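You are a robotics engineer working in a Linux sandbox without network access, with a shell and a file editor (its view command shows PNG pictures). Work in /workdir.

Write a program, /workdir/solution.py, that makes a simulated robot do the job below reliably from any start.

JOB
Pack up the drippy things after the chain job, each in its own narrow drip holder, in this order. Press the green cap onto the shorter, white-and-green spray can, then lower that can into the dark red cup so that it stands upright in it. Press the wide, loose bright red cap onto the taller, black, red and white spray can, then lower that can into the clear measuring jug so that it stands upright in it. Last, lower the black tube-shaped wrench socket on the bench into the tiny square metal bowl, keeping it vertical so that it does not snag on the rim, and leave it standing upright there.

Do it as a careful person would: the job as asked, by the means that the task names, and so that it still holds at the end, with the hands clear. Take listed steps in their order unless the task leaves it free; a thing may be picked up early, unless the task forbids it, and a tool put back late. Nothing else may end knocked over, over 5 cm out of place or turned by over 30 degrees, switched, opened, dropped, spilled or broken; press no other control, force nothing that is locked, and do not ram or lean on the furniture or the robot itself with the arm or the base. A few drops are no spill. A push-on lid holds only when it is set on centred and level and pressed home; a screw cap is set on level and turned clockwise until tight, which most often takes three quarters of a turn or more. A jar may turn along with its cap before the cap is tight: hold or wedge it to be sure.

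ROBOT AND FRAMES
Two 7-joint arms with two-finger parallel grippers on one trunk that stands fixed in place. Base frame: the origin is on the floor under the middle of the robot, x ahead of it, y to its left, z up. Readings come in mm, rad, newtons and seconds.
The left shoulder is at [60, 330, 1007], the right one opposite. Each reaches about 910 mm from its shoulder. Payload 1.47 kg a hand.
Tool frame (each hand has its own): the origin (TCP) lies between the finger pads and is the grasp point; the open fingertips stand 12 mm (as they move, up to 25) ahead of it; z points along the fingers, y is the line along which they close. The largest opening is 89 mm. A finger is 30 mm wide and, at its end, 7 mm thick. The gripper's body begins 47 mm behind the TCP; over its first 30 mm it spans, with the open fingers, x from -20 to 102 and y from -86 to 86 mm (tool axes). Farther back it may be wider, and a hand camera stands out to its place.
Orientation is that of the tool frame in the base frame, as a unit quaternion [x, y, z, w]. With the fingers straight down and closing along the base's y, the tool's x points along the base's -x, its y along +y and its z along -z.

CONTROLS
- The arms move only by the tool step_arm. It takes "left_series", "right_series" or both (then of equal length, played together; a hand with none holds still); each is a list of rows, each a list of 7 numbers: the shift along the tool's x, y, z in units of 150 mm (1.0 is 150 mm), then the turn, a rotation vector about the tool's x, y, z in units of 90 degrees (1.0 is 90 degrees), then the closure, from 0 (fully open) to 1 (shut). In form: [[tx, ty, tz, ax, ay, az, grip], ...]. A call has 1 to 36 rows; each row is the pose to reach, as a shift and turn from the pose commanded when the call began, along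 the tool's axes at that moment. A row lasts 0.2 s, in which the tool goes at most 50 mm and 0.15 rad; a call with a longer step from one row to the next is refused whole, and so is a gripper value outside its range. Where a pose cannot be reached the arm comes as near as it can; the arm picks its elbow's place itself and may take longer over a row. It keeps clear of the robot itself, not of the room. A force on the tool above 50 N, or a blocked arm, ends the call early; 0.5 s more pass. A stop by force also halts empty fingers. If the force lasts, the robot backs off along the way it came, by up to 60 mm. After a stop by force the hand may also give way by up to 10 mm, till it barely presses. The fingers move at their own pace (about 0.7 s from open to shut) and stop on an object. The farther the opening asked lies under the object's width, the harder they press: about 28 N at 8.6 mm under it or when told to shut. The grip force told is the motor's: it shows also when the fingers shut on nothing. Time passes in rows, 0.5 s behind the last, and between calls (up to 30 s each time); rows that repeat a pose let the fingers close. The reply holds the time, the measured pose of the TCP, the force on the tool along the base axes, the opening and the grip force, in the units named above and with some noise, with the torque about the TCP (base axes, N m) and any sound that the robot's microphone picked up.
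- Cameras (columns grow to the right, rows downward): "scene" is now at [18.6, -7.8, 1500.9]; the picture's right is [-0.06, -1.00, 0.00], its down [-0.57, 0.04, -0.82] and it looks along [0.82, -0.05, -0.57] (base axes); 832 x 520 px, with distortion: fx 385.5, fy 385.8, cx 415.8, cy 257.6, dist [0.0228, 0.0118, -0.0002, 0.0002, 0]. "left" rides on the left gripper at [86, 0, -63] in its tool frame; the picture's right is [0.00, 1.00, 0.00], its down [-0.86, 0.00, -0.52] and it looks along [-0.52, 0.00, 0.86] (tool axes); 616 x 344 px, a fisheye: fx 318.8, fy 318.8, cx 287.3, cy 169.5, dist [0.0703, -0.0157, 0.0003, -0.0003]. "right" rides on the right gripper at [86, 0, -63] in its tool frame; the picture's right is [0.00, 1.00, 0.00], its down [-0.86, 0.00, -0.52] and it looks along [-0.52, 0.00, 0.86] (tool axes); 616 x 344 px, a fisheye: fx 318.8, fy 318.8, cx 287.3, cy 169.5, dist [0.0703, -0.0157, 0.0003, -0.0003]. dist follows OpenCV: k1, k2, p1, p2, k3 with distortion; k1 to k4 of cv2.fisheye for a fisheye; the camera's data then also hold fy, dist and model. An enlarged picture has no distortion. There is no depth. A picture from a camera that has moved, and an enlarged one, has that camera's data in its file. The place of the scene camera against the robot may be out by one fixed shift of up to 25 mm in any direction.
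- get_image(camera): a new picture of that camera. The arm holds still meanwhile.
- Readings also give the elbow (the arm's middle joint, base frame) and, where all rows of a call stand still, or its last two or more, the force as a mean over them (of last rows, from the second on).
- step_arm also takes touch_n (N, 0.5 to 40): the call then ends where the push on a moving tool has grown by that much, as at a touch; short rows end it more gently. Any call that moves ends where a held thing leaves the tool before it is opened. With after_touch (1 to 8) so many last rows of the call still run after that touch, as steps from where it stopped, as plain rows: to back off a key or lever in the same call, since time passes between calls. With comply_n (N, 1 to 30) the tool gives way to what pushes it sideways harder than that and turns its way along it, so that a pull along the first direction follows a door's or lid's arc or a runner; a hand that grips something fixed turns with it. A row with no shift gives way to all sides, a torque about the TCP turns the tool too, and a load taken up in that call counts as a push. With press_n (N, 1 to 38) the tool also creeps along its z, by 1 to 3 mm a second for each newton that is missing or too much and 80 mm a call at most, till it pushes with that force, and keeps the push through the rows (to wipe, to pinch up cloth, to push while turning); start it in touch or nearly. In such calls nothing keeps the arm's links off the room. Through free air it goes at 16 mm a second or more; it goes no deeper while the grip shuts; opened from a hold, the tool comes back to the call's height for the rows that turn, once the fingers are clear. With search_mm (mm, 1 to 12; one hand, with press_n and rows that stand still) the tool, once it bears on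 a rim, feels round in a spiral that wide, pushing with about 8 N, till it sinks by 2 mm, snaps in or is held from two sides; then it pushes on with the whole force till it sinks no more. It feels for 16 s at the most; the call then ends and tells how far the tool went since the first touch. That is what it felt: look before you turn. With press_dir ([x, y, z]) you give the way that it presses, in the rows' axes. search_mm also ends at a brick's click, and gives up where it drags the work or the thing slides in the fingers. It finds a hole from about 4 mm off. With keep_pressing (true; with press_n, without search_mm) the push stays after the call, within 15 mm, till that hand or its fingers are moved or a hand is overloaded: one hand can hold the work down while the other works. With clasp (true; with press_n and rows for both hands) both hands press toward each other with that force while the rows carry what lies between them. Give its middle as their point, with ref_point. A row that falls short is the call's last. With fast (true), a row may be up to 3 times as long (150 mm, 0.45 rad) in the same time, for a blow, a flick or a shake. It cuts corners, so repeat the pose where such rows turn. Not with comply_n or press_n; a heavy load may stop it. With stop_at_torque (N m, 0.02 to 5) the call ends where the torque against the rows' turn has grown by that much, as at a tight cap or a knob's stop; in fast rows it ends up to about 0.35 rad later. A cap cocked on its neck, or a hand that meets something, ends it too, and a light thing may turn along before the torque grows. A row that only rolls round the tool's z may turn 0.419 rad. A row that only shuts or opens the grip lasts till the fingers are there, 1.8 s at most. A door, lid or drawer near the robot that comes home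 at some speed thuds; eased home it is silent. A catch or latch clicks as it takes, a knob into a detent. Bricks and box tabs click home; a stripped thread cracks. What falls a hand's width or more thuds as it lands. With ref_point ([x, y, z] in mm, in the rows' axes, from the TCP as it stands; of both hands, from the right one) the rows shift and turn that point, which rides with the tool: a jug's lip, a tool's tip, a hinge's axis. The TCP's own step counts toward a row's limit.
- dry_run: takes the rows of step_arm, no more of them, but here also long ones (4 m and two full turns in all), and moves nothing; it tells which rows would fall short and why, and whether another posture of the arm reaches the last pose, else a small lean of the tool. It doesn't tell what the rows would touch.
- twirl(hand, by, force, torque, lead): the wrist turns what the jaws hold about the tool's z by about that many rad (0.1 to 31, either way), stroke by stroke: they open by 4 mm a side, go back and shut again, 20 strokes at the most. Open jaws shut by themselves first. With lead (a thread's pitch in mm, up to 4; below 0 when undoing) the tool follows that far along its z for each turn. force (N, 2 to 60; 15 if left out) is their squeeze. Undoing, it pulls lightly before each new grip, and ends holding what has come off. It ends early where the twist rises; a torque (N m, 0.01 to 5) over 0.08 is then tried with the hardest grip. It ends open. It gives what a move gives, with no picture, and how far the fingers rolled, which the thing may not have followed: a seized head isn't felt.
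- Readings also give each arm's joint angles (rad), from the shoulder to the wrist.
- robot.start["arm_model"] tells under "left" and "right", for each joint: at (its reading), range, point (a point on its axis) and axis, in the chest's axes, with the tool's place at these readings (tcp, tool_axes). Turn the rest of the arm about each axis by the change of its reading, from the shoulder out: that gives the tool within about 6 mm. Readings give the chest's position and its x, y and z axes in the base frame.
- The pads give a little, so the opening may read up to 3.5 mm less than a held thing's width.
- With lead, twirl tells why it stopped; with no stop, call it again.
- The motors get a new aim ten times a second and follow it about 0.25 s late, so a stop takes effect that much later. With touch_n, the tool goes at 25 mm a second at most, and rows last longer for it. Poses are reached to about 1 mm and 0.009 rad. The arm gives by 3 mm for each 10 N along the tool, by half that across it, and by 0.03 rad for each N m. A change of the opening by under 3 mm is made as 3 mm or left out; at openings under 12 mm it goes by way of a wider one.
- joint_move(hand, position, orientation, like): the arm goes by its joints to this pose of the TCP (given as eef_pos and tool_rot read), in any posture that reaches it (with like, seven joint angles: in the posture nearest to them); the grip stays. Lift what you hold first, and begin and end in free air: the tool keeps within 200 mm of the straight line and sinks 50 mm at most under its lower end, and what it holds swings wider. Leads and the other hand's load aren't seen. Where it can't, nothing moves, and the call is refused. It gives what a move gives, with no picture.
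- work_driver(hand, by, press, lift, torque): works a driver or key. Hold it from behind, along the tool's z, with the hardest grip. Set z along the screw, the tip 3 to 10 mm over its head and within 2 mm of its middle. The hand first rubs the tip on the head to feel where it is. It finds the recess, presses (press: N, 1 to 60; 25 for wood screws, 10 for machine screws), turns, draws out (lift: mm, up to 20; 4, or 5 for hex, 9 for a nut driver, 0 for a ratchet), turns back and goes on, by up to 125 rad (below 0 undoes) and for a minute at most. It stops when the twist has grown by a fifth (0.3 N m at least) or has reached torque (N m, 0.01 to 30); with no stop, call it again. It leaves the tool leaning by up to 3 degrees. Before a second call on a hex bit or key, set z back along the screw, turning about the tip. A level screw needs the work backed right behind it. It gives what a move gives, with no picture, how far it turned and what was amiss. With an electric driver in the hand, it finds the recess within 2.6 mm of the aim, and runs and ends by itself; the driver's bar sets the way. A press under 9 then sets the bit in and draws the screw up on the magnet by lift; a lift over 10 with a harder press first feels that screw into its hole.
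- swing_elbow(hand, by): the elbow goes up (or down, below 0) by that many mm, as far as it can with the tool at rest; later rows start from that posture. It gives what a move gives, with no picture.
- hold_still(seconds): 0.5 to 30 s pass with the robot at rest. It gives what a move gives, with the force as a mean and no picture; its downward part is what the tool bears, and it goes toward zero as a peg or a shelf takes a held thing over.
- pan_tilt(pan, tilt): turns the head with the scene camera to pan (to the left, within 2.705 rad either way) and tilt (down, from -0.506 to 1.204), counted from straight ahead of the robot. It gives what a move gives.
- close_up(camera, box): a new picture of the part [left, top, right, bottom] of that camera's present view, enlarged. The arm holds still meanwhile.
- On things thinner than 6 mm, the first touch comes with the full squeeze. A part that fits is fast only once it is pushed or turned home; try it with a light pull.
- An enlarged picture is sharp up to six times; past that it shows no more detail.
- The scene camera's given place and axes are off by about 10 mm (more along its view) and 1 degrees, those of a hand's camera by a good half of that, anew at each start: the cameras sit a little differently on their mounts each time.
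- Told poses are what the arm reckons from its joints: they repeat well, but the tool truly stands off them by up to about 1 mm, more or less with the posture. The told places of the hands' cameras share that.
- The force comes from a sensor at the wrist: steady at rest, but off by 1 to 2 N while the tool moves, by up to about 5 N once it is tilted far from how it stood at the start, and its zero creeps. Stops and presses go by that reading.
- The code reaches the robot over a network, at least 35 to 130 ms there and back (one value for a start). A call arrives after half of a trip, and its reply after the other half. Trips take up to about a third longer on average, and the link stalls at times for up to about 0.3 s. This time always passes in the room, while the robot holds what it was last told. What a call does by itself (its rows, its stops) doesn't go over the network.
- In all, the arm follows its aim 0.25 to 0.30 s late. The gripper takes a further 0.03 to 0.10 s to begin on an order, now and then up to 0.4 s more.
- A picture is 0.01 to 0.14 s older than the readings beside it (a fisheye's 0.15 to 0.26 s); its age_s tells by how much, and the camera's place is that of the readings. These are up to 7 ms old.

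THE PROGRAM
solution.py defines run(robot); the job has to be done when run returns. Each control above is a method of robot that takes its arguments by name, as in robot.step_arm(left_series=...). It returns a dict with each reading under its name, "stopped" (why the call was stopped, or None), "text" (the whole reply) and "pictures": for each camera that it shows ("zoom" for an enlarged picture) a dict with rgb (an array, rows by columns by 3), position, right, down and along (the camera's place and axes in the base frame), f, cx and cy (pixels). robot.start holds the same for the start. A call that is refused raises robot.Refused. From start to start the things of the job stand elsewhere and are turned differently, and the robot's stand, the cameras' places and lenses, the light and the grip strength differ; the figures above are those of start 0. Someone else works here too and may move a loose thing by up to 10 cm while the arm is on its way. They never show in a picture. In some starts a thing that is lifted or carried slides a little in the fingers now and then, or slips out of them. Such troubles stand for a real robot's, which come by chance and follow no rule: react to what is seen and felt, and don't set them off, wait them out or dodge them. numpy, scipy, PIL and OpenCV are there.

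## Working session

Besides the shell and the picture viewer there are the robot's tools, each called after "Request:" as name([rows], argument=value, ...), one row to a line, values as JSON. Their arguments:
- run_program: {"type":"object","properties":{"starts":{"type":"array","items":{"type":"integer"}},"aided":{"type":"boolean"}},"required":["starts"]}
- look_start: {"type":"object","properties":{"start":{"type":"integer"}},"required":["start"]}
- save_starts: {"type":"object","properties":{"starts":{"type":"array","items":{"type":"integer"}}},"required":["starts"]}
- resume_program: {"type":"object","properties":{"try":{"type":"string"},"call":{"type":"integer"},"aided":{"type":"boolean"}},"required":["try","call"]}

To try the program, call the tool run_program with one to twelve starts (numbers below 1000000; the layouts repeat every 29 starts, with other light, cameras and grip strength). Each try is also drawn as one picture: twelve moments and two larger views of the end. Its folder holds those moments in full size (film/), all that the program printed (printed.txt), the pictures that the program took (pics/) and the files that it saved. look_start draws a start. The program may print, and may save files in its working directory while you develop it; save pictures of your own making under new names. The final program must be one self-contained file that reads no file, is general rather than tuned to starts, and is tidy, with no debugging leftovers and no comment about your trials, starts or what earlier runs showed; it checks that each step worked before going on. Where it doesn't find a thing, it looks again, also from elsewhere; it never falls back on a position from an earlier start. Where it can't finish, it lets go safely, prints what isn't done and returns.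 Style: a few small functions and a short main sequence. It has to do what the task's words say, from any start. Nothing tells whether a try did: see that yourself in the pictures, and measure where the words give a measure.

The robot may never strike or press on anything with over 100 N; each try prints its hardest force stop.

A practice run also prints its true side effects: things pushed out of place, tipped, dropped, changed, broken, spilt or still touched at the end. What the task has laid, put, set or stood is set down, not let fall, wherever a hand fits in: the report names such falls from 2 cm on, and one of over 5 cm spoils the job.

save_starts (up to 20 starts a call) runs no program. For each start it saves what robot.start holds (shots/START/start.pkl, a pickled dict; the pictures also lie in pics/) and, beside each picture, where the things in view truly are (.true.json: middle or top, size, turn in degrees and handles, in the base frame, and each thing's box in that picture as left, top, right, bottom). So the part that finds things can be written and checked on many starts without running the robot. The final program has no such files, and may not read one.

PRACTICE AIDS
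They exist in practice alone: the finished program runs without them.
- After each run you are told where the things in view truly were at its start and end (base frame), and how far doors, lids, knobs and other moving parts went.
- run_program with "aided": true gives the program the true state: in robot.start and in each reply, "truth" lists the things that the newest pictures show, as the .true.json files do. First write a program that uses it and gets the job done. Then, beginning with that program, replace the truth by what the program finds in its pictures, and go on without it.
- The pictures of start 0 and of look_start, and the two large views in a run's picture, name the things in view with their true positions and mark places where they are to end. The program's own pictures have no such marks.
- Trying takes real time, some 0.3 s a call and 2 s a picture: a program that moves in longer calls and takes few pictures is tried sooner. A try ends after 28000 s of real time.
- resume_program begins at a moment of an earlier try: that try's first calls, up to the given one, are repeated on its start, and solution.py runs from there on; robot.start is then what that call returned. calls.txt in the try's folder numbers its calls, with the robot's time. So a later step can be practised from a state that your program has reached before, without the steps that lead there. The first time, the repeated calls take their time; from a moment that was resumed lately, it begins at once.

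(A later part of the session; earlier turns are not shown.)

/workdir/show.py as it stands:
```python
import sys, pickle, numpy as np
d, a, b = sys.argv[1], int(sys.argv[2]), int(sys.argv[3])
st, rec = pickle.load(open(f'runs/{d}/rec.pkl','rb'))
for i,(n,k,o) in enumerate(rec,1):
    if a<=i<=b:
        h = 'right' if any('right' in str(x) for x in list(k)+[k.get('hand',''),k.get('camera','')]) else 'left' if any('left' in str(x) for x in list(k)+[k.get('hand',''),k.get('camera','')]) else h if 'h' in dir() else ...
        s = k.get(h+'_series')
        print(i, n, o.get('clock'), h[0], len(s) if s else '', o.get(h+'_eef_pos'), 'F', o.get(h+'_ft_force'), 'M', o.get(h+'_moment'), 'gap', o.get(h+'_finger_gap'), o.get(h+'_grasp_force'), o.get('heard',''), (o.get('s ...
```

```bash
cd /workdir; grep -E "plan |seat |TROUBLE|thud|pop|find cup|hold short|find short" runs/028_start116/log.txt | cut -c1-150 | sed -n 1,48p
```

```text
[37] find short can  ([652.8, 153.9, 820.0], 0.0) [0.19, -0.01, -0.01, -0.01] err [0.8, 0.9, 0.0] truetilt 0
[37] find cup  ([796.0, 74.7, 820.0], 0.0) [0.21] err [1.0, 0.7, -0.5] truetilt 0
[38] plan green cap [600.5, 351.8, 850.2] left lean 30.0 yaw -0.0
[54] seat green cap [652.8, 153.9, 950.0] up 1.0 lean 29.8 yaw -20.3
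[58] find short can  ([652.7, 153.8, 820.0], 0.0) [0.16] err [0.7, 0.8, 0.0] truetilt 0
[62] find short can  ([652.6, 153.9, 820.0], 0.0) [0.17] err [0.6, 0.9, 0.0] truetilt 0
[77] find short can  ([650.0, 156.8, 820.0], 0.0) [0.25] err [1.0, 0.8, 0.0] truetilt 0
[77] find cup  ([796.1, 74.9, 820.0], 0.0) [0.24] err [1.1, 0.9, -0.5] truetilt 0
[78] plan short can [649.5, 156.9, 970.7] left lean 30.0 yaw -20.0
[83] find short can  ([649.8, 156.7, 820.0], 0.0) [0.25] err [0.8, 0.7, 0.0] truetilt 0
[87] find short can  ([649.6, 156.7, 820.0], 0.0) [0.22] err [0.6, 0.7, 0.0] truetilt 0
[93] hold short can [0.18, 0.2, 0.17, 0.17] grip [-0.4, -0.0, 150.9] tilt 0.1 err [-0.3, -0.1, -0.0] truetilt 0
[94] seat short can [796.1, 74.9, 824.0] up 1.0 lean 30.1 yaw -19.8
[96] TROUBLE the short can has left the fingers
[130] find short can  ([730.7, 218.3, 852.0], 89.4) [-0.02, 0.23, 0.23, 0.23] err [1.5, 1.1, -0.1] truetilt 90 axis [1.0, -0.1, 0.0]
[130] find cup  ([848.5, 15.3, 820.0], 0.0) [-0.02, 0.18] err [1.5, 0.3, -0.5] truetilt 0
[132] plan short can [823.7, 211.1, 854.2] left lean 23.0 yaw -4.4
[137] find short can  ([730.0, 218.2, 852.6], 89.5) [0.21] err [0.8, 0.8, 0.3] truetilt 90 axis [1.0, -0.1, 0.0]
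[141] find short can  ([729.8, 218.3, 852.3], 89.3) [0.2] err [0.6, 0.7, 0.3] truetilt 90 axis [1.0, -0.1, 0.0]
[147] hold short can [0.16, 0.18, 0.18, 0.17] grip [-1.7, -0.3, 93.8] tilt 89.3 err [0.6, 0.6, -0.0] truetilt 90 axis [1.0, -0.1, 0.0]
[148] seat short can [656.1, 226.0, 852.7] up 0.0 lean 22.8 yaw -60.1
[152] hold short can [0.21, 0.21, 0.21, 0.21] grip [-1.8, -0.4, 94.1] tilt 90.1 err [0.7, 0.6, -0.2] truetilt 91 axis [0.5, -0.9, -0.0]
[161] find short can  ([658.0, 227.0, 853.4], 89.9) [0.28] err [-1.5, -0.2, 0.5] truetilt 90 axis [0.5, -0.9, 0.0]
[161] find cup  ([848.7, 15.4, 820.0], 0.0) [0.24] err [1.7, 0.4, -0.5] truetilt 0
[163] plan short can [704.8, 145.9, 850.6] left lean -0.0 yaw -60.0
[168] find short can  ([658.9, 227.6, 853.4], 90.1) [0.21] err [-0.5, 0.5, 0.2] truetilt 90 axis [0.5, -0.9, -0.0]
[172] find short can  ([659.6, 228.0, 853.1], 90.1) [0.22] err [0.1, 0.8, -0.0] truetilt 90 axis [0.5, -0.9, -0.0]
[178] hold short can [0.16, 0.16, 0.16, 0.16] grip [3.3, 0.0, 94.5] tilt 89.9 err [0.1, 0.8, 0.6] truetilt 90 axis [0.5, -0.9, 0.0]
[179] seat short can [700.0, 100.0, 820.0] up 1.0 lean 90.0 yaw -100.0
[183] hold short can [0.16, 0.16, 0.16, 0.16] grip [3.9, 0.0, 94.2] tilt 0.7 err [0.1, 0.3, -0.1] truetilt 1
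[192] find short can  ([699.7, 100.3, 820.0], 0.0) [0.27] err [0.7, 1.3, 0.0] truetilt 0
[192] find cup  ([848.7, 15.4, 820.0], 0.0) [0.24] err [1.7, 0.4, -0.5] truetilt 0
[193] plan short can [699.0, 100.5, 969.6] left lean 53.0 yaw -20.0
[198] find short can  ([699.5, 99.9, 820.0], 0.0) [0.19] err [0.5, 0.9, 0.0] truetilt 0
[202] find short can  ([699.3, 99.9, 820.0], 0.0) [0.2] err [0.3, 0.9, 0.0] truetilt 0
[208] hold short can [0.15, 0.17, 0.17, 0.16] grip [0.2, -0.7, 149.3] tilt 0.3 err [-0.5, -0.4, 0.3] truetilt 0
[209] seat short can [848.7, 15.4, 824.0] up 1.0 lean 53.2 yaw -20.1
[213] hold short can [0.17, 0.18, 0.18, 0.16] grip [0.5, -0.7, 148.8] tilt 0.2 err [-0.6, 0.3, 0.6] truetilt 0
[213] find cup  ([848.4, 15.1, 820.0], 0.0) [0.2] err [1.4, 0.1, -0.5] truetilt 0
[217] hold short can [0.18, 0.19, 0.17, 0.15] grip [0.4, -0.8, 149.0] tilt 0.2 err [-0.0, 0.7, 1.2] truetilt 1
[217] find cup  ([848.5, 15.3, 820.0], 0.0) [0.18] err [1.5, 0.3, -0.5] truetilt 0
[225] find short can  ([848.8, 15.7, 824.0], 0.0) [0.18] err [-0.2, 0.7, 0.0] truetilt 0
[231] find short can  ([849.8, 15.9, 824.0], 0.0) [0.23] err [0.8, 0.9, 0.0] truetilt 0
[231] find cup  ([848.5, 15.4, 820.0], 0.0) [0.19] err [1.5, 0.4, -0.5] truetilt 0
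[232] plan red cap [590.5, -370.8, 850.2] right lean 30.0 yaw -0.0
[248] seat red cap [671.8, -513.0, 967.5] up 1.0 lean 29.7 yaw -19.6
[270] find short can  ([849.7, 16.0, 824.0], 0.0) [0.22] err [0.7, 1.0, 0.0] truetilt 0
[270] find cup  ([848.5, 15.5, 820.0], 0.0) [0.2] err [1.5, 0.5, -0.5] truetilt 0
```

```bash
cd /workdir; for r in 028_start103 028_start112 028_start120 027_start102 025_start3; do echo == $r; n=$(grep -m1 TROUBLE runs/$r/log.txt | sed 's/\[\([0-9]*\)\].*/\1/'); awk -F'[][]' -v n=$n '$2>=n-9 && $2<=n+50' runs/$r/log.txt | grep -E "plan |seat |TROUBLE|thud|pop|hold " | cut -c1-140 | head -9; done
```

```text
== 028_start103
[93] hold short can [0.01, 0.15, 0.14, 0.14] grip [2.1, 0.9, 172.6] tilt 0.3 err [-3.7, -0.8, 4.0] truetilt 0
[95] TROUBLE the short can has not come along
[101] plan short can [525.2, 231.9, 970.8] left lean 38.0 yaw -10.0
[116] hold short can [0.12, 0.13, 0.11, 0.1] grip [-1.0, 0.2, 150.6] tilt 0.2 err [-1.3, -0.2, 0.5] truetilt 0
[117] seat short can [812.2, 98.0, 824.0] up 1.0 lean 38.2 yaw -20.3
[119] TROUBLE the short can has left the fingers
== 028_start112
[174] hold tall can [0.05, 0.17, 0.16, 0.16] grip [-6.1, -1.3, 199.9] tilt 0.1 err [1.1, -0.1, 0.8] truetilt 0
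[176] TROUBLE the tall can has not come along
[182] plan tall can [651.2, -443.7, 993.7] right lean 30.0 yaw -10.0
[197] hold tall can [0.13, 0.14, 0.14, 0.14] grip [-0.4, 0.1, 173.4] tilt 0.3 err [0.8, -0.1, 0.7] truetilt 0
[198] seat tall can [574.2, -172.9, 823.0] up 1.0 lean 30.5 yaw 20.6
[202] hold tall can [0.16, 0.16, 0.16, 0.16] grip [-0.4, 0.1, 173.4] tilt 0.1 err [1.6, 0.8, 0.5] truetilt 0
[206] hold tall can [0.18, 0.18, 0.17, 0.17] grip [-0.5, 0.2, 173.4] tilt 0.0 err [1.5, 0.5, 0.1] truetilt 0
[220] plan socket [538.6, 155.5, 872.9] left lean 30.0 yaw -10.0
== 028_start120
[187] hold tall can [0.16, 0.18, 0.17, 0.17] grip [-0.5, -0.7, 174.5] tilt 0.2 err [-0.4, 0.6, -0.4] truetilt 0
[188] seat tall can [670.5, -167.4, 823.0] up 1.0 lean 30.2 yaw 19.4
[190] TROUBLE the tall can has left the fingers
[225] plan tall can [547.6, -227.7, 993.7] right lean 30.0 yaw 10.0
[240] hold tall can [0.17, 0.18, 0.18, 0.15] grip [-0.8, -0.2, 173.7] tilt 0.3 err [-1.2, 0.6, -0.3] truetilt 0
== 027_start102
[188] hold tall can [0.16, 0.16, 0.15, 0.14] grip [-0.8, -0.2, 174.4] tilt 0.1 err [0.4, -0.2, 0.6] truetilt 0
[189] seat tall can [586.1, -245.1, 823.0] up 1.0 lean 30.0 yaw 10.5
[191] TROUBLE the tall can has left the fingers
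[226] plan tall can [719.3, -228.2, 993.7] right lean 30.0 yaw 10.0
== 025_start3
[92] hold short can [0.14, 0.17, 0.14, 0.12] grip [-1.0, 0.8, 148.9] tilt 0.2 err [-0.1, 0.1, 0.1] truetilt 1
[93] seat short can [881.9, 78.6, 824.0] up 1.0 lean 53.1 yaw -19.9
[95] TROUBLE the short can has left the fingers
[130] plan short can [667.1, 204.3, 969.6] left lean 53.0 yaw -30.0
[145] hold short can [0.14, 0.16, 0.16, 0.13] grip [-1.1, 0.9, 150.1] tilt 0.0 err [-0.6, 0.3, -0.3] truetilt 0
```

```bash
cd /workdir && ls && cat build.sh && wc -l src/*.py
```

```text
__pycache__
build.sh
cal.py
dev.py
ds.py
dv.py
ed.py
es.py
exp_head.py
fk.py
harness.py
hs.sh
ik.py
ik2.py
jh.py
jq.py
lib0.py
mont.py
my
pc.py
pics
pre.py
rp.py
runs
s.txt
sc0.pkl
sc1.pkl
shots
show.py
sm.py
small.pkl
solution.py
src
src_v1
src_v2
src_v3
start0
t1.py
t10.py
t11.py
t2.py
t20.py
t21.py
t22.py
t3.py
t30.py
t31.py
t32.py
t33.py
t34.py
t35.py
t36.py
t37.py
t38.py
t39.py
t5.py
t6.py
t7.py
t8.py
t9.py
t_find.py
t_rank.py
tab.py
tr.py
v1.py
v2.py
v3.py
v4.py
#!/bin/bash
cd /workdir; cat src/*.py > solution.py; [ "$1" = final ] || cat dev.py >> solution.py; python3 -m py_compile solution.py && wc -l solution.py
   87 src/a_head.py
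  133 src/b_things.py
  216 src/c_vision.py
  160 src/d_robot.py
  167 src/e_find.py
  212 src/f_plan.py
  284 src/g_skills.py
 1259 total
```

```bash
cd /workdir && cat src/a_head.py src/b_things.py src/d_robot.py
```

```text
"""Cap two spray cans, then stand them and a wrench socket in their drip holders.

Lengths are in mm, forces in N. A pose is a 4 x 4 matrix in the base frame; a thing's
own frame has its origin in the middle of its foot and z along its axis.
"""
import copy
import itertools
from dataclasses import dataclass, replace

import cv2
import numpy as np
from scipy import ndimage, signal
from scipy.optimize import least_squares
from scipy.spatial.transform import Rotation

BENCH = 820.0                      # height of the bench top
AREA = (400, 1000, -700, 700)      # x and y range in which things are looked for
UP = np.array([0.0, 0.0, 1.0])
SIDES = {"left": 1, "right": -1}


class Trouble(Exception):
    """A step did not go as expected."""


# ---------------------------------------------------------------- poses

def pose(position=(0, 0, 0), rotvec=(0, 0, 0)):
    matrix = np.eye(4)
    matrix[:3, :3] = cv2.Rodrigues(np.array(rotvec, float))[0]
    matrix[:3, 3] = position
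    return matrix


def apply(matrix, points):
    return np.asarray(points) @ matrix[:3, :3].T + matrix[:3, 3]


def headed(position, yaw):
    return pose(position, np.radians(yaw) * UP)


def raised(matrix, height):
    return pose(height * UP) @ matrix


def swung(matrix, point, turn):
    return pose(point, turn) @ pose(-point) @ matrix


def apart(here, there):
    """The level distance between two points."""
    return np.linalg.norm((here - there)[:2])


def rotvec(matrix):
    return Rotation.from_matrix(matrix[:3, :3]).as_rotvec()


def tool_pose(position, yaw, lean):
    """Fingers down, leaning by `lean` degrees toward the heading `yaw`, camera on top."""
    matrix = pose(position)
    matrix[:3, :3] = Rotation.from_euler("ZYX", [yaw, -lean, 180], degrees=True).as_matrix()
    return matrix


def blend(start, goal, share):
    between = start @ pose(rotvec=share * rotvec(np.linalg.inv(start) @ goal))
    between[:3, 3] = start[:3, 3] + share * (goal - start)[:3, 3]
    return between


def distance(start, goal):
    """How far (mm) and by what turn (rad) two poses lie apart."""
    return np.linalg.norm((goal - start)[:3, 3]), np.linalg.norm(rotvec(np.linalg.inv(start) @ goal))


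def stepped(corners, step):
    """Poses on the straight lines from the first corner through the others, at most `step` apart."""
    poses = []
    for start, goal in zip(corners, corners[1:]):
        shift, turn = distance(start, goal)
        count = int(max(shift / step, turn / 0.12)) + 1
        poses += [blend(start, goal, (i + 1) / count) for i in range(count)]
    return poses


# ---------------------------------------------------------------- the things

# In the job's order: what is to stand on what, and how high over that one's foot.
SEATS = {"green cap": ("short can", 130), "short can": ("cup", 4),
         "red cap": ("tall can", 147.5), "tall can": ("jug", 3), "socket": ("bowl", 3)}


@dataclass(eq=False)
class Thing:
    name: str
    profile: list           # (height, radius, whether an edge shows there), from the foot up
    colour: str             # how it stands out from the wood ...
    cue: tuple              # ... within this (height, radius)
    grip: float = 0.0       # how high over its foot the fingertips end when it is held
    turns: tuple = (0,)     # turns about its axis that look different
    pose: np.ndarray = None
    missing: bool = True
    parts: tuple = ()       # of a capped can: the can and the cap

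    @property
    def height(self):
        return max(ring[0] for ring in self.profile)

    @property
    def radius(self):
        return max(ring[1] for ring in self.profile)

    @property
    def foot(self):
        return self.pose[:3, 3]

    @property
    def middle(self):
        return apply(self.pose, self.height / 2 * UP)

    @property
    def top(self):
        return apply(self.pose, self.height * UP)

    @property
    def is_cap(self):
        return self.name.endswith("cap")

    @property
    def upright(self):
        return self.pose[2, 2] > 0.95


def can_profile(seam):
    return [(0, 31, 0), (4.5, 31.9, 1), (seam - 3.6, 31.9, 1), (seam + 0.2, 30.6, 0), (seam + 10, 25, 0),
            (seam + 18, 16.1, 1), (seam + 18.5, 13, 1), (seam + 18.5, 8.5, 0), (seam + 29.3, 8.1, 1)]


def cap_profile(height):
    return [(0, 31, 1), (0, 32.7, 1), (height - 4.2, 31.6, 0), (height - 2, 30.7, 0), (height, 27.5, 0)]


def make_things():
    things = [
        Thing("tall can", can_profile(148.5), "grey", (158, 26), grip=148),
        Thing("short can", can_profile(130.5), "grey", (140, 26), grip=125),
        Thing("green cap", cap_profile(45.6), "green", (30, 33), grip=4.5),
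        Thing("red cap", cap_profile(51), "red", (33, 33), grip=4.5),
        Thing("cup", [(0.5, 40.5, 1), (44.5, 45.2, 1), (44.5, 42.3, 1)], "crimson", (30, 44)),
        Thing("socket", [(0, 7, 1), (0, 13.8, 1), (39.8, 14, 1), (39.8, 8.9, 1)], "black", (24, 14), grip=23,
              turns=(0, 20, 40)),
        Thing("bowl", [(1, 19, 1), (23.3, 19.7, 1), (23.5, 17.5, 1)], "dull", (15, 23), turns=(0, 30, 60)),
        Thing("jug", [(2, 49, 1), (145, 59, 1)], "clear", (145, 59), turns=range(0, 360, 8)),
    ]
    return {thing.name: thing for thing in things}


def capped(can, cap, seam):
    profile = can.profile[:3] + [(seam + z, radius, edge) for z, radius, edge in cap.profile[1:]]
    return replace(can, profile=profile, colour=cap.colour, cue=(seam + cap.cue[0], cap.cue[1]), parts=(can, cap))


def lying(thing):
    """The pose of a thing that lies on its side over the origin, with its top toward x."""
    return pose(thing.radius * UP, (0, np.pi / 2, 0)) @ pose(-thing.height / 2 * UP)


def mesh(thing):
    """Rings of surface points from the middle of the foot to that of the top, and which are edges."""
    corners = [(thing.profile[0][0], 0.1, 0), *thing.profile, (thing.profile[-1][0], 0.1, 0)]
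    rings = []
    for low, high in zip(corners, corners[1:]):
        steps = int(abs(high[0] - low[0]) // 4) + 1
        rings += [(*np.add(low[:2], np.subtract(high[:2], low[:2]) * i / steps), low[2] and not i)
                  for i in range(steps)]
    z, radius, edge = np.array(rings + corners[-1:], float).T[..., None]
    angle = np.linspace(0, 2 * np.pi, 48, endpoint=False)
    if thing.name == "bowl":
        radius = radius / np.linalg.norm([np.cos(angle), np.sin(angle)], 8, axis=0)
    if thing.name == "socket":
        radius = radius / np.cos((angle % (np.pi / 3) - np.pi / 6) * (radius < 12) * (z > 0))
    if thing.name == "jug":
        radius = radius * (1 + 0.23 * np.exp(-((angle - np.pi) / 0.3) ** 2) * (z / thing.height) ** 8)
    points = np.dstack([radius * np.cos(angle), radius * np.sin(angle), z + 0 * angle])
    return apply(thing.pose, points), edge > 0


def posts(thing):
    """Upright cylinders (x, y, radius, top) that enclose a thing."""
    parts = [(0, 0, z, thing.radius) for z in np.linspace(0, thing.height, 7)]
    parts += {"jug": [(72, 0, 0, 15), (90, 0, 0, 15), (-55, 0, 0, 20)], "bowl": [(0, 0, 0, 26)]}.get(thing.name, [])
    parts, top = np.array(parts), mesh(thing)[0][..., 2].max()
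    return np.c_[apply(thing.pose, parts[:, :3])[:, :2], parts[:, 3], np.full(len(parts), top)]


def outline(thing, eye):
    """Points and directions of the edges that a thing shows to a camera at `eye`."""
    points, edge = mesh(thing)
    around, along = np.roll(points, -1, 1) - points, np.diff(points, axis=0)
    normal = np.cross(around[1:] + around[:-1], along)
    front = np.sum(normal * (eye - points[1:] - around[1:] / 2), 2) > 0
    below, above = front[:-1], front[1:]
    rim = edge[1:-1] & (below | above | (thing.colour == "clear")) | (below != above)
    side = front != np.roll(front, 1, 1)
    edges = [((points + around / 2)[1:-1][rim], around[1:-1][rim]), ((points[:-1] + along / 2)[side], along[side])]
    if thing.name == "jug":
        edges += handle_outline(thing, eye)
    return map(np.vstack, zip(*edges))


def handle_outline(jug, eye):
    spine = np.vstack([np.linspace((62, 0, 133), (86, 0, 133), 14), np.linspace((96, 0, 116), (94, 0, 35), 26)])
    ways = np.repeat([(1, 0, 0), (0, 0, -1)], (14, 26), 0)
    across = np.cross(ways, apply(np.linalg.inv(jug.pose), eye) - spine) * (6.5, 10.5, 6.5)
    across *= (6.5, 10.5, 6.5) / np.linalg.norm(across, axis=1, keepdims=True)
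    return [(apply(jug.pose, spine + sign * across), ways @ jug.pose[:3, :3].T) for sign in (1, -1)]


# ---------------------------------------------------------------- the robot

def finger_length(gap):
    """How far the fingertips stand ahead of the TCP."""
    return np.interp(gap, (0, 30, 66, 89), (25.3, 25.9, 20.9, 13.4))


def open_gap(thing):
    return 2 * thing.radius + 16


def hand_balls(tool, gap):
    """Balls (x, y, z, radius) that cover a hand with its camera."""
    tip, half = finger_length(gap), gap / 2
    balls = [(x, half + 4.5, tip - back, 5.5) for x in (-10, 0, 10) for back in (5, 14, 23)]
    balls += [(-6, half + 10, -16, 11), (6, half + 10, -16, 11), (0, half + 22, -38, 15), (0, half / 2 + 48, -58, 17),
              (0, 12, -67, 21), (0, 35, -67, 21), (0, 25, -97, 32), (0, 15, -130, 38), (0, 15, -165, 42),
              (-45, 10, -98, 20), (-45, 10, -120, 20)]
    balls += [(x, -y, z, radius) for x, y, z, radius in balls]
    balls = np.array(balls + [(88, 0, -85, 27), (55, 0, -118, 16), (0, 0, -205, 45), (0, 0, -247, 48)])
    return np.c_[apply(tool, balls[:, :3]), balls[:, 3]]


def shoulder(hand):
    return np.array([60, 330 * SIDES[hand], 1007])


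def wrist(tool, toward):
    """The wrist's middle, which stands off the tool's axis on the side of `toward`."""
    side = apply(np.linalg.inv(tool), toward)[:2]
    return apply(tool, [*(76 * side / np.linalg.norm(side)), -247])


def link_balls(start, end):
    return np.c_[np.linspace(start, end, 10), np.full(10, 60)]


def kinematics(start, hand, angles):
    """At these joint angles: the tool's pose, and each joint's place and axis."""
    model, chain, points, axes = start["arm_model"][hand], pose(start["chest position"]), [], []
    for point, axis, turn in zip(np.array(model["point"]), np.array(model["axis"]), np.subtract(angles, model["at"])):
        points.append(apply(chain, point))
        axes.append(chain[:3, :3] @ axis)
        chain = chain @ swung(pose(), point, turn * axis)
    tool = pose(model["tcp"])
    tool[:3, :3] = np.transpose(model["tool_axes"])
    return chain @ tool, np.array(points), np.array(axes)


def arm_balls(start, hand, angles):
    """Balls that cover an arm's links. The forearm stands off the elbow and bulges to one side of the wrist."""
    _, points, axes = kinematics(start, hand, angles)
    forearm, bulge = (points[3] - points[4]) @ axes[4] * axes[4], 70 * SIDES[hand] * axes[5]
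    corners = [*points[1:4], *(points[4] + [forearm, 0.6 * forearm, 0.3 * forearm + bulge, bulge]), *points[5:]]
    return np.vstack([link_balls(*link) for link in zip(corners, corners[1:])])


class Rig:
    """The robot, with what is known about its cameras and the things."""

    def __init__(self, robot):
        self.robot, self.state = robot, dict(robot.start)
        self.things, self.surveys, self.vain_searches = make_things(), 0, 0
        self.mounts, self.wood, self.overview = {}, {}, None
        self.room, self.front = None, np.inf
        self.closure, self.hand = dict.fromkeys(SIDES, 0.0), "left"
        self.held, self.in_hand, self.taken_from = None, None, None
        self.snapped, self.popped, self.aim, self.failed = False, False, pose(), []

    def call(self, control, **arguments):
        try:
            reply = getattr(self.robot, control)(**arguments)
        except self.robot.Refused as refusal:
            raise Trouble(f"{control} was refused: {refusal}")
        self.state.update(reply)
        for sound in reply.get("heard", "").split(", "):
            self.snapped |= sound == "snap"
            self.popped = sound == "pop" or self.popped and sound != "snap"
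        if self.held:
            self.check_hold()
        return reply

    def check_hold(self):
        """Follow the held thing. If it is gone, it will be looked for first on the bench below."""
        thing, thing.pose = self.held, self.tool() @ self.in_hand
        if abs(self.gap() - 2 * thing.radius) > 6 or self.state[f"{self.hand}_grasp_force"] < 6:
            self.held, thing.missing, thing.pose = None, True, pose((*thing.middle[:2], BENCH))
            self.open(open_gap(thing))
            raise Trouble(f"the {thing.name} has left the fingers")

    def balk(self, reason):
        """Give up the pose that the hand is working toward, and shun it from now on."""
        self.failed.append(self.aim)
        raise Trouble(reason)

    def tool(self, hand=None):
        hand = hand or self.hand
        return pose(self.state[f"{hand}_eef_pos"], Rotation.from_quat(self.state[f"{hand}_tool_rot"]).as_rotvec())

    def gap(self, hand=None):
        return self.state[f"{hand or self.hand}_finger_gap"]

    def force(self):
        return np.array(self.state[f"{self.hand}_ft_force"])

    def rows(self, poses, hand=None):
        hand = hand or self.hand
        steps = [np.linalg.inv(self.tool(hand)) @ goal for goal in poses]
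        return {f"{hand}_series": [[*(step[:3, 3] / 150), *(rotvec(step) / (np.pi / 2)), self.closure[hand]]
                                   for step in steps]}

    def move(self, *goals, step=35, **options):
        """Go through these poses in straight lines; tell why the hand stopped early, if it did."""
        poses = stepped([self.tool(), *goals], step)
        for first in range(0, len(poses), 36):
            stopped = self.call("step_arm", **self.rows(poses[first:first + 36]), **options)["stopped"]
            if stopped:
                return stopped
        return None

    def glide(self, *goals, step=35):
        if self.move(*goals, step=step):
            self.balk("the hand met something")

    def align(self, goal, within=1.0):
        for _ in range(3):
            shift, turn = distance(self.tool(), goal)
            if shift < within and turn < within / 70:
                return
            self.glide(goal, step=15)
        if distance(self.tool(), goal)[0] > 3 + within:
            self.balk("the hand does not get there")

    def open(self, gap):
        self.closure[self.hand] = 1 - gap / 89
        self.call("step_arm", **self.rows([self.tool()]))

    def picture(self, camera, points=None):
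        """A picture, enlarged on `points` where they are given, with the robot masked."""
        if points is None:
            view = View(camera, self.call("get_image", camera=camera)["pictures"][camera])
        else:
            pixels = np.clip(self.overview.project(points), 0, self.overview.free.shape[::-1])
            box = [int(value) for value in (*pixels.min(0), *pixels.max(0))]
            view = View(camera, self.call("close_up", camera=camera, box=box)["pictures"]["zoom"])
        view.pose, view.wood = view.pose @ self.mounts.get(camera, pose()), self.wood.get(camera)
        for hand in SIDES:
            balls = np.vstack([hand_balls(self.tool(hand), self.gap(hand)),
                               arm_balls(self.robot.start, hand, self.state[f"{hand}_joint angles"])])
            view = view.covered(ball[:3] + ball[3] * BALL for ball in balls)
        return view


BALL = Rotation.create_group("I").apply([0.3, 0.2, 0.93])


def box_corners(x, y, heights):
    return np.array(list(itertools.product(x, y, np.add(heights, BENCH))))
```

```bash
cd /workdir && cat src/g_skills.py
```

```text
# ---------------------------------------------------------------- handling

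def travel(rig, *goals, onward=()):
    """Go to the first goal that can be reached, or as low over it as keeps clear of everything."""
    for goal in goals:
        way = way_to(rig, goal, *onward)
        if way:
            rig.glide(*way)
            return rig.align(way[-1], within=3)
    rig.balk("no free way")


def park(rig):
    """Go home, or where no straight way leads there, just up; then take the home posture by the joints."""
    try:
        if distance(rig.tool(), home_pose(rig.hand))[0] > 20:
            travel(rig, home_pose(rig.hand))
    except Trouble:
        rig.move(raised(rig.tool(), BENCH + 350 - rig.tool()[2, 3]))
    swing_home(rig, rig.hand)


def swing_home(rig, hand):
    home = home_pose(hand)
    rig.call("joint_move", hand=hand, position=list(home[:3, 3]), like=HOME_JOINTS,
             orientation=list(Rotation.from_matrix(home[:3, :3]).as_quat()))


def look_over(rig, tool, thing, above_middle=0):
    """Draw back from a pose till the hand's camera has the thing by that angle over its middle, and look.
    Where the arm cannot, it goes aside instead."""
    offset = apply(tool, (86, 0, -63)) - (thing.top if thing.upright else thing.middle)
    heading = np.cross(UP, tool[:3, 1])
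    slant = np.arctan2(tool[:3, 2] @ heading, -tool[2, 2]) + np.radians(above_middle - 31)
    back = np.clip(offset @ heading + offset[2] * np.tan(slant), 0, 200) * heading
    offsets = (1, 0), (0.7, 0), (0.4, 70), (0.4, -70), (0, 80), (0, -80), (0, 0)
    travel(rig, *[pose(aside * tool[:3, 1] - share * back) @ tool for share, aside in offsets], onward=[tool])
    look(rig, thing)


def grasp(rig, thing, take):
    """Close the fingers on a thing, with the planned pose corrected by two looks."""
    planned, rig.aim = thing.middle, take
    rig.open(open_gap(thing))
    look_over(rig, raised(take, 80), thing)
    travel(rig, pose(thing.middle - planned) @ take)
    look(rig, thing)
    take = pose(thing.middle - planned) @ take
    rig.align(raised(take, rig.tool()[2, 3] - take[2, 3]), within=2)
    if rig.move(take, step=10, touch_n=4):
        rig.balk(f"the hand met something beside the {thing.name}")
    rig.align(take)
    rig.open(0)
    if abs(rig.gap() - 2 * thing.radius) > 4:
        rig.open(open_gap(thing))
        rig.balk(f"the {thing.name} is not between the fingers")
    rig.held, rig.in_hand, rig.taken_from = thing, np.linalg.inv(rig.tool()) @ thing.pose, replace(thing)


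def pick(rig, thing, hand, take):
    """Take a thing, lift it till it hangs free, and make sure that it has come along and is held deep enough."""
    rig.hand = hand
    grasp(rig, thing, take)
    take, empty, deep = rig.tool(), rig.force(), np.linalg.inv(rig.in_hand)
    rig.in_hand[1, 3] -= (rig.in_hand @ np.r_[deep[2, 3] * UP, 1])[1]
    rig.glide(raised(take, 22 + 2 * apart(take[:3, 3], thing.middle)), step=20)
    look(rig, thing)
    weightless = thing.parts and (empty - rig.force())[2] < 1.2
    if weightless or distance(deep, np.linalg.inv(rig.in_hand))[0] > 0.4 * (thing.height - thing.grip):
        rig.move(take, step=5, touch_n=4)
        rig.popped |= bool(weightless) and distance(rig.tool(), take)[0] < 10
        let_go(rig, rig.taken_from.pose)
        raise Trouble(f"the {thing.name} has not come along")


def uncap(rig, thing):
    """The cap has come loose: from now on it is a thing of its own again."""
    can, cap = thing.parts
    can.pose, cap.pose = thing.pose, thing.pose @ pose((thing.height - cap.height) * UP)
    rig.things.update({can.name: can, cap.name: cap})
    rig.snapped = rig.popped = False


def lower(rig, seat, slack=8):
    """Go straight down till the held thing touches its seat; tell its pose there."""
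    start, put = rig.tool(), seating_pose(rig.in_hand, seat)
    rig.snapped = False
    touched = rig.move(raised(put, slack), step=10, touch_n=4) or rig.move(raised(put, -slack - 4), step=2.5, touch_n=3)
    if not touched or rig.tool()[2, 3] - put[2, 3] > slack + 1:
        rig.glide(start, step=15)
        rig.balk(f"the {rig.held.name} has not come down on its seat")
    return put @ rig.in_hand


def let_go(rig, resting):
    """Open the fingers; the thing stays below them, as high and turned as in the resting pose."""
    thing, rig.held = rig.held, None
    thing.pose = pose((thing.pose - resting)[:3, 3] * (1, 1, 0)) @ resting
    rig.open(open_gap(thing))
    if rig.popped and thing.parts:
        uncap(rig, thing)


def set_down(rig, near):
    """Put the held thing on a free place, upright if the arm can do that."""
    for seats in free_seats(rig, rig.held, near):
        seat = plan_seat(rig, seats)
        if seat is not None:
            travel(rig, seating_pose(rig.in_hand, seat))
            look(rig, rig.held)
            rig.align(raised(seating_pose(rig.in_hand, seat), CLUTTER), within=2)
            return let_go(rig, lower(rig, seat, CLUTTER))
    raise Trouble(f"no free place for the {rig.held.name}")


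def relocate(rig, thing, near):
    """Stand a fallen or awkwardly placed thing on a free place, or else lay it so that the next try can."""
    for seats in free_seats(rig, thing, near):
        plan = plan_grasp(rig, thing, seats)
        if plan:
            pick(rig, thing, *plan)
            return set_down(rig, near)
    raise Trouble(f"no way to take the {thing.name}")


def bring(rig, thing, target, floor):
    """Carry a thing upright over the target and lower it till its foot rests `floor` over the target's."""
    if rig.held is not thing:
        plan = plan_grasp(rig, thing, seats_on(target, floor), target)
        if not plan:
            relocate(rig, thing, target.foot)
            raise Trouble(f"the {thing.name} had to be moved first")
        pick(rig, thing, *plan)
    seat, planned, depth = plan_seat(rig, seats_on(target, floor), target), target.foot.copy(), target.height - floor
    if seat is None:
        rig.failed.append(rig.aim)
        set_down(rig, target.foot)
        raise Trouble(f"the {thing.name} has to be taken anew")

    def put(height):
        return seating_pose(rig.in_hand, pose(target.foot - planned + height * UP) @ seat)

    look_over(rig, put(depth + MARGIN), target, 14)
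    travel(rig, put(0))
    look(rig, target)
    rig.align(put(depth + 8))
    return lower(rig, pose(target.foot - planned) @ seat)


def push(rig, force, free):
    """Push down with a force, giving way sideways; `free` is the force read in free air."""
    sideways = 0.6 * (rig.force() - free) * (1, 1, 0)
    return rig.call("step_arm", **rig.rows([pose(sideways) @ rig.tool()] * 5), press_n=force,
                    press_dir=list(-rig.tool()[2, :3]))["stopped"]


def push_till_snap(rig, forces):
    free = rig.force() * (1, 1, 0)
    for force in forces:
        if rig.snapped or push(rig, force, free):
            break
    push(rig, 1.5, free)


def press_with_fingertips(rig, cap):
    look_over(rig, raised(rig.tool(), 80), cap)
    rig.open(0)
    touch = plan_press(rig, cap)
    travel(rig, touch)
    rig.align(raised(touch, 8))
    if not rig.move(raised(touch, -6), step=3, touch_n=3):
        raise Trouble(f"the {cap.name} is not on its can")
    push_till_snap(rig, range(8, 39, 5))


def put_on_cap(rig, cap, can, seam):
    """Seat the cap with what force the grip can bear; if that does not snap it on, press on its top."""
    if not stands_on(rig, cap, can, seam):
        seated = bring(rig, cap, can, seam)
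        push_till_snap(rig, range(4, 21, 4))
        let_go(rig, seated)
        can.pose[:2, 3] = cap.foot[:2]
    if not rig.snapped:
        press_with_fingertips(rig, cap)
    if not rig.snapped:
        raise Trouble(f"the {cap.name} has not snapped on")
    rig.things[can.name] = capped(can, rig.things.pop(cap.name), seam)


def stand_in(rig, thing, holder, floor):
    let_go(rig, bring(rig, thing, holder, floor))
    look_over(rig, raised(rig.tool(), 80), thing)


# ---------------------------------------------------------------- the job

ROUNDS, VAIN_SEARCHES = 20, 6


def stands_on(rig, thing, target, floor):
    if thing is rig.held or thing.missing or target.missing:
        return False
    return (apart(thing.foot, target.foot) < target.radius - thing.radius + 5 and thing.upright
            and abs(thing.foot[2] - target.foot[2] - floor) < 8)


def open_steps(rig):
    """The steps that do not hold yet, that of the held thing first. A cap that is on is part of its can."""
    steps = [(rig.things[name], rig.things[target], floor)
             for name, (target, floor) in SEATS.items() if name in rig.things]
    return sorted([step for step in steps if step[0].is_cap or not stands_on(rig, *step)],
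                  key=lambda step: step[0] is not rig.held)


def get_ready(rig):
    for hand in SIDES:
        swing_home(rig, hand)
    rig.call("pan_tilt", pan=0, tilt=0.8)
    rig.overview = rig.picture("scene")


def any_missing(rig):
    return any(thing.missing for thing in rig.things.values())


def take_stock(rig):
    """See where everything is now; search with the hands' cameras too for what is missing."""
    if not rig.overview:
        get_ready(rig)
    if not rig.held or not rig.taken_from.upright:
        clear_hands(rig)
    if rig.held or not any_missing(rig):
        views = bench_pictures(rig)
        for thing in rig.things.values():
            if thing is not rig.held:
                find(rig, thing, views, within=130)
    if any_missing(rig):
        clear_hands(rig)
        survey(rig)


def clear_hands(rig):
    if rig.held:
        set_down(rig, rig.held.foot)
    park(rig)


def leave_here(rig):
    """The last way to free the hand: straight down till the held thing bears on something."""
    if rig.held:
        rig.move(raised(rig.tool(), BENCH - rig.tool()[2, 3]), step=5, touch_n=4)
        let_go(rig, rig.held.pose)
        park(rig)


def do_step(rig, thing, target, floor):
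    for needed in (target, thing):
        if needed.missing:
            rig.vain_searches += 1
            raise Trouble(f"the {needed.name} is not found")
        if needed is not rig.held and not needed.upright:
            clear_hands(rig)
            return relocate(rig, needed, target.foot)
    skill = put_on_cap if thing.is_cap else stand_in
    skill(rig, thing, target, floor)


def run(robot):
    rig = Rig(robot)
    for _ in range(ROUNDS):
        try:
            take_stock(rig)
            if not open_steps(rig) or rig.vain_searches >= VAIN_SEARCHES:
                break
            do_step(rig, *open_steps(rig)[0])
        except (Trouble, ValueError, cv2.error) as trouble:
            print(trouble)
    for way_out in (clear_hands, leave_here):
        try:
            way_out(rig)
        except Trouble as trouble:
            print(trouble)
    for thing, target, _ in open_steps(rig):
        print(f"not done: {thing.name} to {target.name}")
```

```bash
cd /workdir && ls runs | tail -14; ls runs/028_start116; python3 show.py 028_start116 84 132 | cut -c1-220
```

```text
027_start110
027_start111
028_start103
028_start108
028_start112
028_start113
028_start114
028_start115
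028_start116
028_start117
028_start118
028_start119
028_start120
028_start121
calls.txt
film
film.png
log.txt
pics
printed.txt
rec.pkl
solution.py
84 step_arm 134.7 l 6 [649.5, 156.9, 1030.9] F [-0.1, 0.0, 2.0] M [0.05, 0.12, 0.01] gap 80.9 0.0  
85 hold_still 135.8 l  [649.3, 157.0, 1031.0] F [-0.2, -0.2, 2.0] M [0.08, 0.1, 0.02] gap 80.9 0.1  
86 get_image None l  None F None M None gap None None  
87 close_up None l  None F None M None gap None None  
88 step_arm 139.0 l 7 [649.3, 157.2, 971.0] F [-0.4, -0.3, 2.0] M [0.08, 0.07, 0.02] gap 80.9 0.1  
89 step_arm 140.8 l 1 [649.3, 156.7, 971.1] F [-0.5, -0.6, 2.2] M [0.1, 0.15, 0.03] gap 66.0 28.1  
90 step_arm 141.8 l 2 [649.4, 156.9, 993.1] F [-0.1, 0.0, -0.8] M [0.05, 0.12, 0.01] gap 66.0 27.8  
91 hold_still 142.9 l  [649.3, 156.8, 992.9] F [-0.2, 0.0, -0.8] M [0.06, 0.12, 0.01] gap 66.0 27.8  
92 get_image None l  None F None M None gap None None  
93 close_up None l  None F None M None gap None None  
94 dry_run None l 10 None F None M None gap None None  
95 step_arm 145.5 l 6 [698.2, 109.7, 1030.6] F [-0.4, 0.3, 2.0] M [0.02, 0.07, -0.01] gap 0.0 19.5  e commanded pose is now the measured one
96 step_arm 146.9 l 1 [698.3, 109.9, 1030.5] F [-0.1, 0.3, 2.0] M [0.01, 0.12, -0.02] gap 81.8 0.0  
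97 step_arm 152.7 l 25 [400.0, 560.2, 1200.8] F [0.1, -0.3, 1.9] M [0.05, 0.15, 0.03] gap 81.8 0.0  
98 joint_move 153.5 l  [400.1, 559.9, 1200.6] F [0.4, -0.3, 2.0] M [0.05, 0.19, 0.04] gap 81.8 0.1  
99 joint_move 154.3 l  [400.1, 559.9, 1200.7] F [0.2, -0.4, 1.9] M [0.06, 0.15, 0.04] gap 81.8 0.1  
100 close_up None l  None F None M None gap None None  
101 close_up None l  None F None M None gap None None  
102 close_up None l  None F None M None gap None None  
103 step_arm 156.6 l 7 [599.9, 470.5, 1230.2] F [0.0, 0.6, 1.6] M [-0.13, 0.06, -0.01] gap 81.8 0.1  
104 hold_still 157.7 l  [599.7, 469.8, 1229.6] F [-0.1, -1.0, 1.1] M [0.09, 0.05, 0.06] gap 81.8 0.0  
105 get_image None l  None F None M None gap None None  
106 step_arm 160.4 l 6 [679.8, 360.0, 1130.0] F [-0.1, -0.4, 0.6] M [0.06, -0.01, 0.01] gap 81.8 0.0  
107 hold_still 161.5 l  [679.8, 360.0, 1130.1] F [0.0, -0.4, 0.6] M [0.07, 0.0, 0.01] gap 81.8 0.0  
108 get_image None l  None F None M None gap None None  
109 step_arm 164.2 l 6 [661.0, 189.9, 1229.8] F [-0.6, -0.3, 2.4] M [0.08, 0.14, 0.05] gap 81.8 0.1  
110 hold_still 165.3 l  [661.0, 190.1, 1229.9] F [-0.7, -0.4, 2.6] M [0.1, 0.16, 0.06] gap 81.8 0.0  
111 get_image None l  None F None M None gap None None  
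112 step_arm 167.8 l 9 [620.0, 200.6, 1130.3] F [-0.5, 0.2, 1.9] M [0.12, -0.02, 0.03] gap 81.8 0.0  
113 hold_still 168.9 l  [620.0, 200.5, 1130.2] F [-0.1, 0.0, 1.8] M [0.13, 0.02, 0.0] gap 81.8 0.1  
114 get_image None l  None F None M None gap None None  
115 step_arm 172.2 l 13 [400.0, 561.3, 1198.9] F [-0.3, -0.4, 1.7] M [0.05, 0.08, 0.04] gap 81.8 0.1  
116 joint_move 173.5 l  [400.3, 560.2, 1199.5] F [-0.2, -0.2, 2.0] M [0.03, 0.12, 0.02] gap 81.8 0.0  
117 step_arm 175.5 r 7 [600.2, -471.0, 1229.9] F [-0.2, 0.3, 0.1] M [-0.02, -0.04, -0.02] gap 88.8 0.0  
118 hold_still 176.6 r  [600.2, -470.6, 1229.9] F [0.2, 0.0, -0.4] M [-0.01, -0.01, -0.02] gap 88.8 0.1  
119 get_image None r  None F None M None gap None None  
120 step_arm 178.6 r 6 [679.0, -358.8, 1129.2] F [0.3, -0.2, -0.6] M [0.03, 0.02, 0.0] gap 88.8 0.0  
121 hold_still 179.7 r  [678.9, -359.3, 1129.7] F [0.0, -0.4, -0.4] M [0.07, -0.01, 0.01] gap 88.8 0.1  
122 get_image None r  None F None M None gap None None  
123 step_arm 181.6 r 6 [660.4, -191.3, 1229.6] F [0.3, -0.6, -0.6] M [0.08, -0.01, 0.06] gap 88.8 0.0  
124 hold_still 182.7 r  [660.3, -190.4, 1230.5] F [0.1, -0.2, -0.3] M [0.04, -0.02, 0.01] gap 88.8 0.1  
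125 get_image None r  None F None M None gap None None  
126 step_arm 185.3 r 9 [620.7, -200.2, 1129.4] F [0.8, 0.0, -0.3] M [0.03, 0.08, 0.05] gap 88.8 0.0  
127 hold_still 186.3 r  [620.5, -200.0, 1129.8] F [0.2, -0.1, -0.3] M [0.04, 0.02, 0.01] gap 88.8 0.0  
128 get_image None r  None F None M None gap None None  
129 step_arm 189.7 r 13 [400.4, -561.2, 1200.1] F [0.5, -0.4, -0.1] M [0.06, 0.06, 0.02] gap 88.8 0.0  
130 joint_move 190.9 r  [400.3, -560.0, 1200.6] F [0.0, -0.3, 0.1] M [0.05, 0.01, 0.02] gap 88.8 0.0  
131 joint_move 210.0 r  [400.0, -560.0, 1199.7] F [0.2, 0.0, 0.2] M [0.02, 0.03, -0.01] gap 88.8 0.0  
132 dry_run None l 36 None F None M None gap None None  
```

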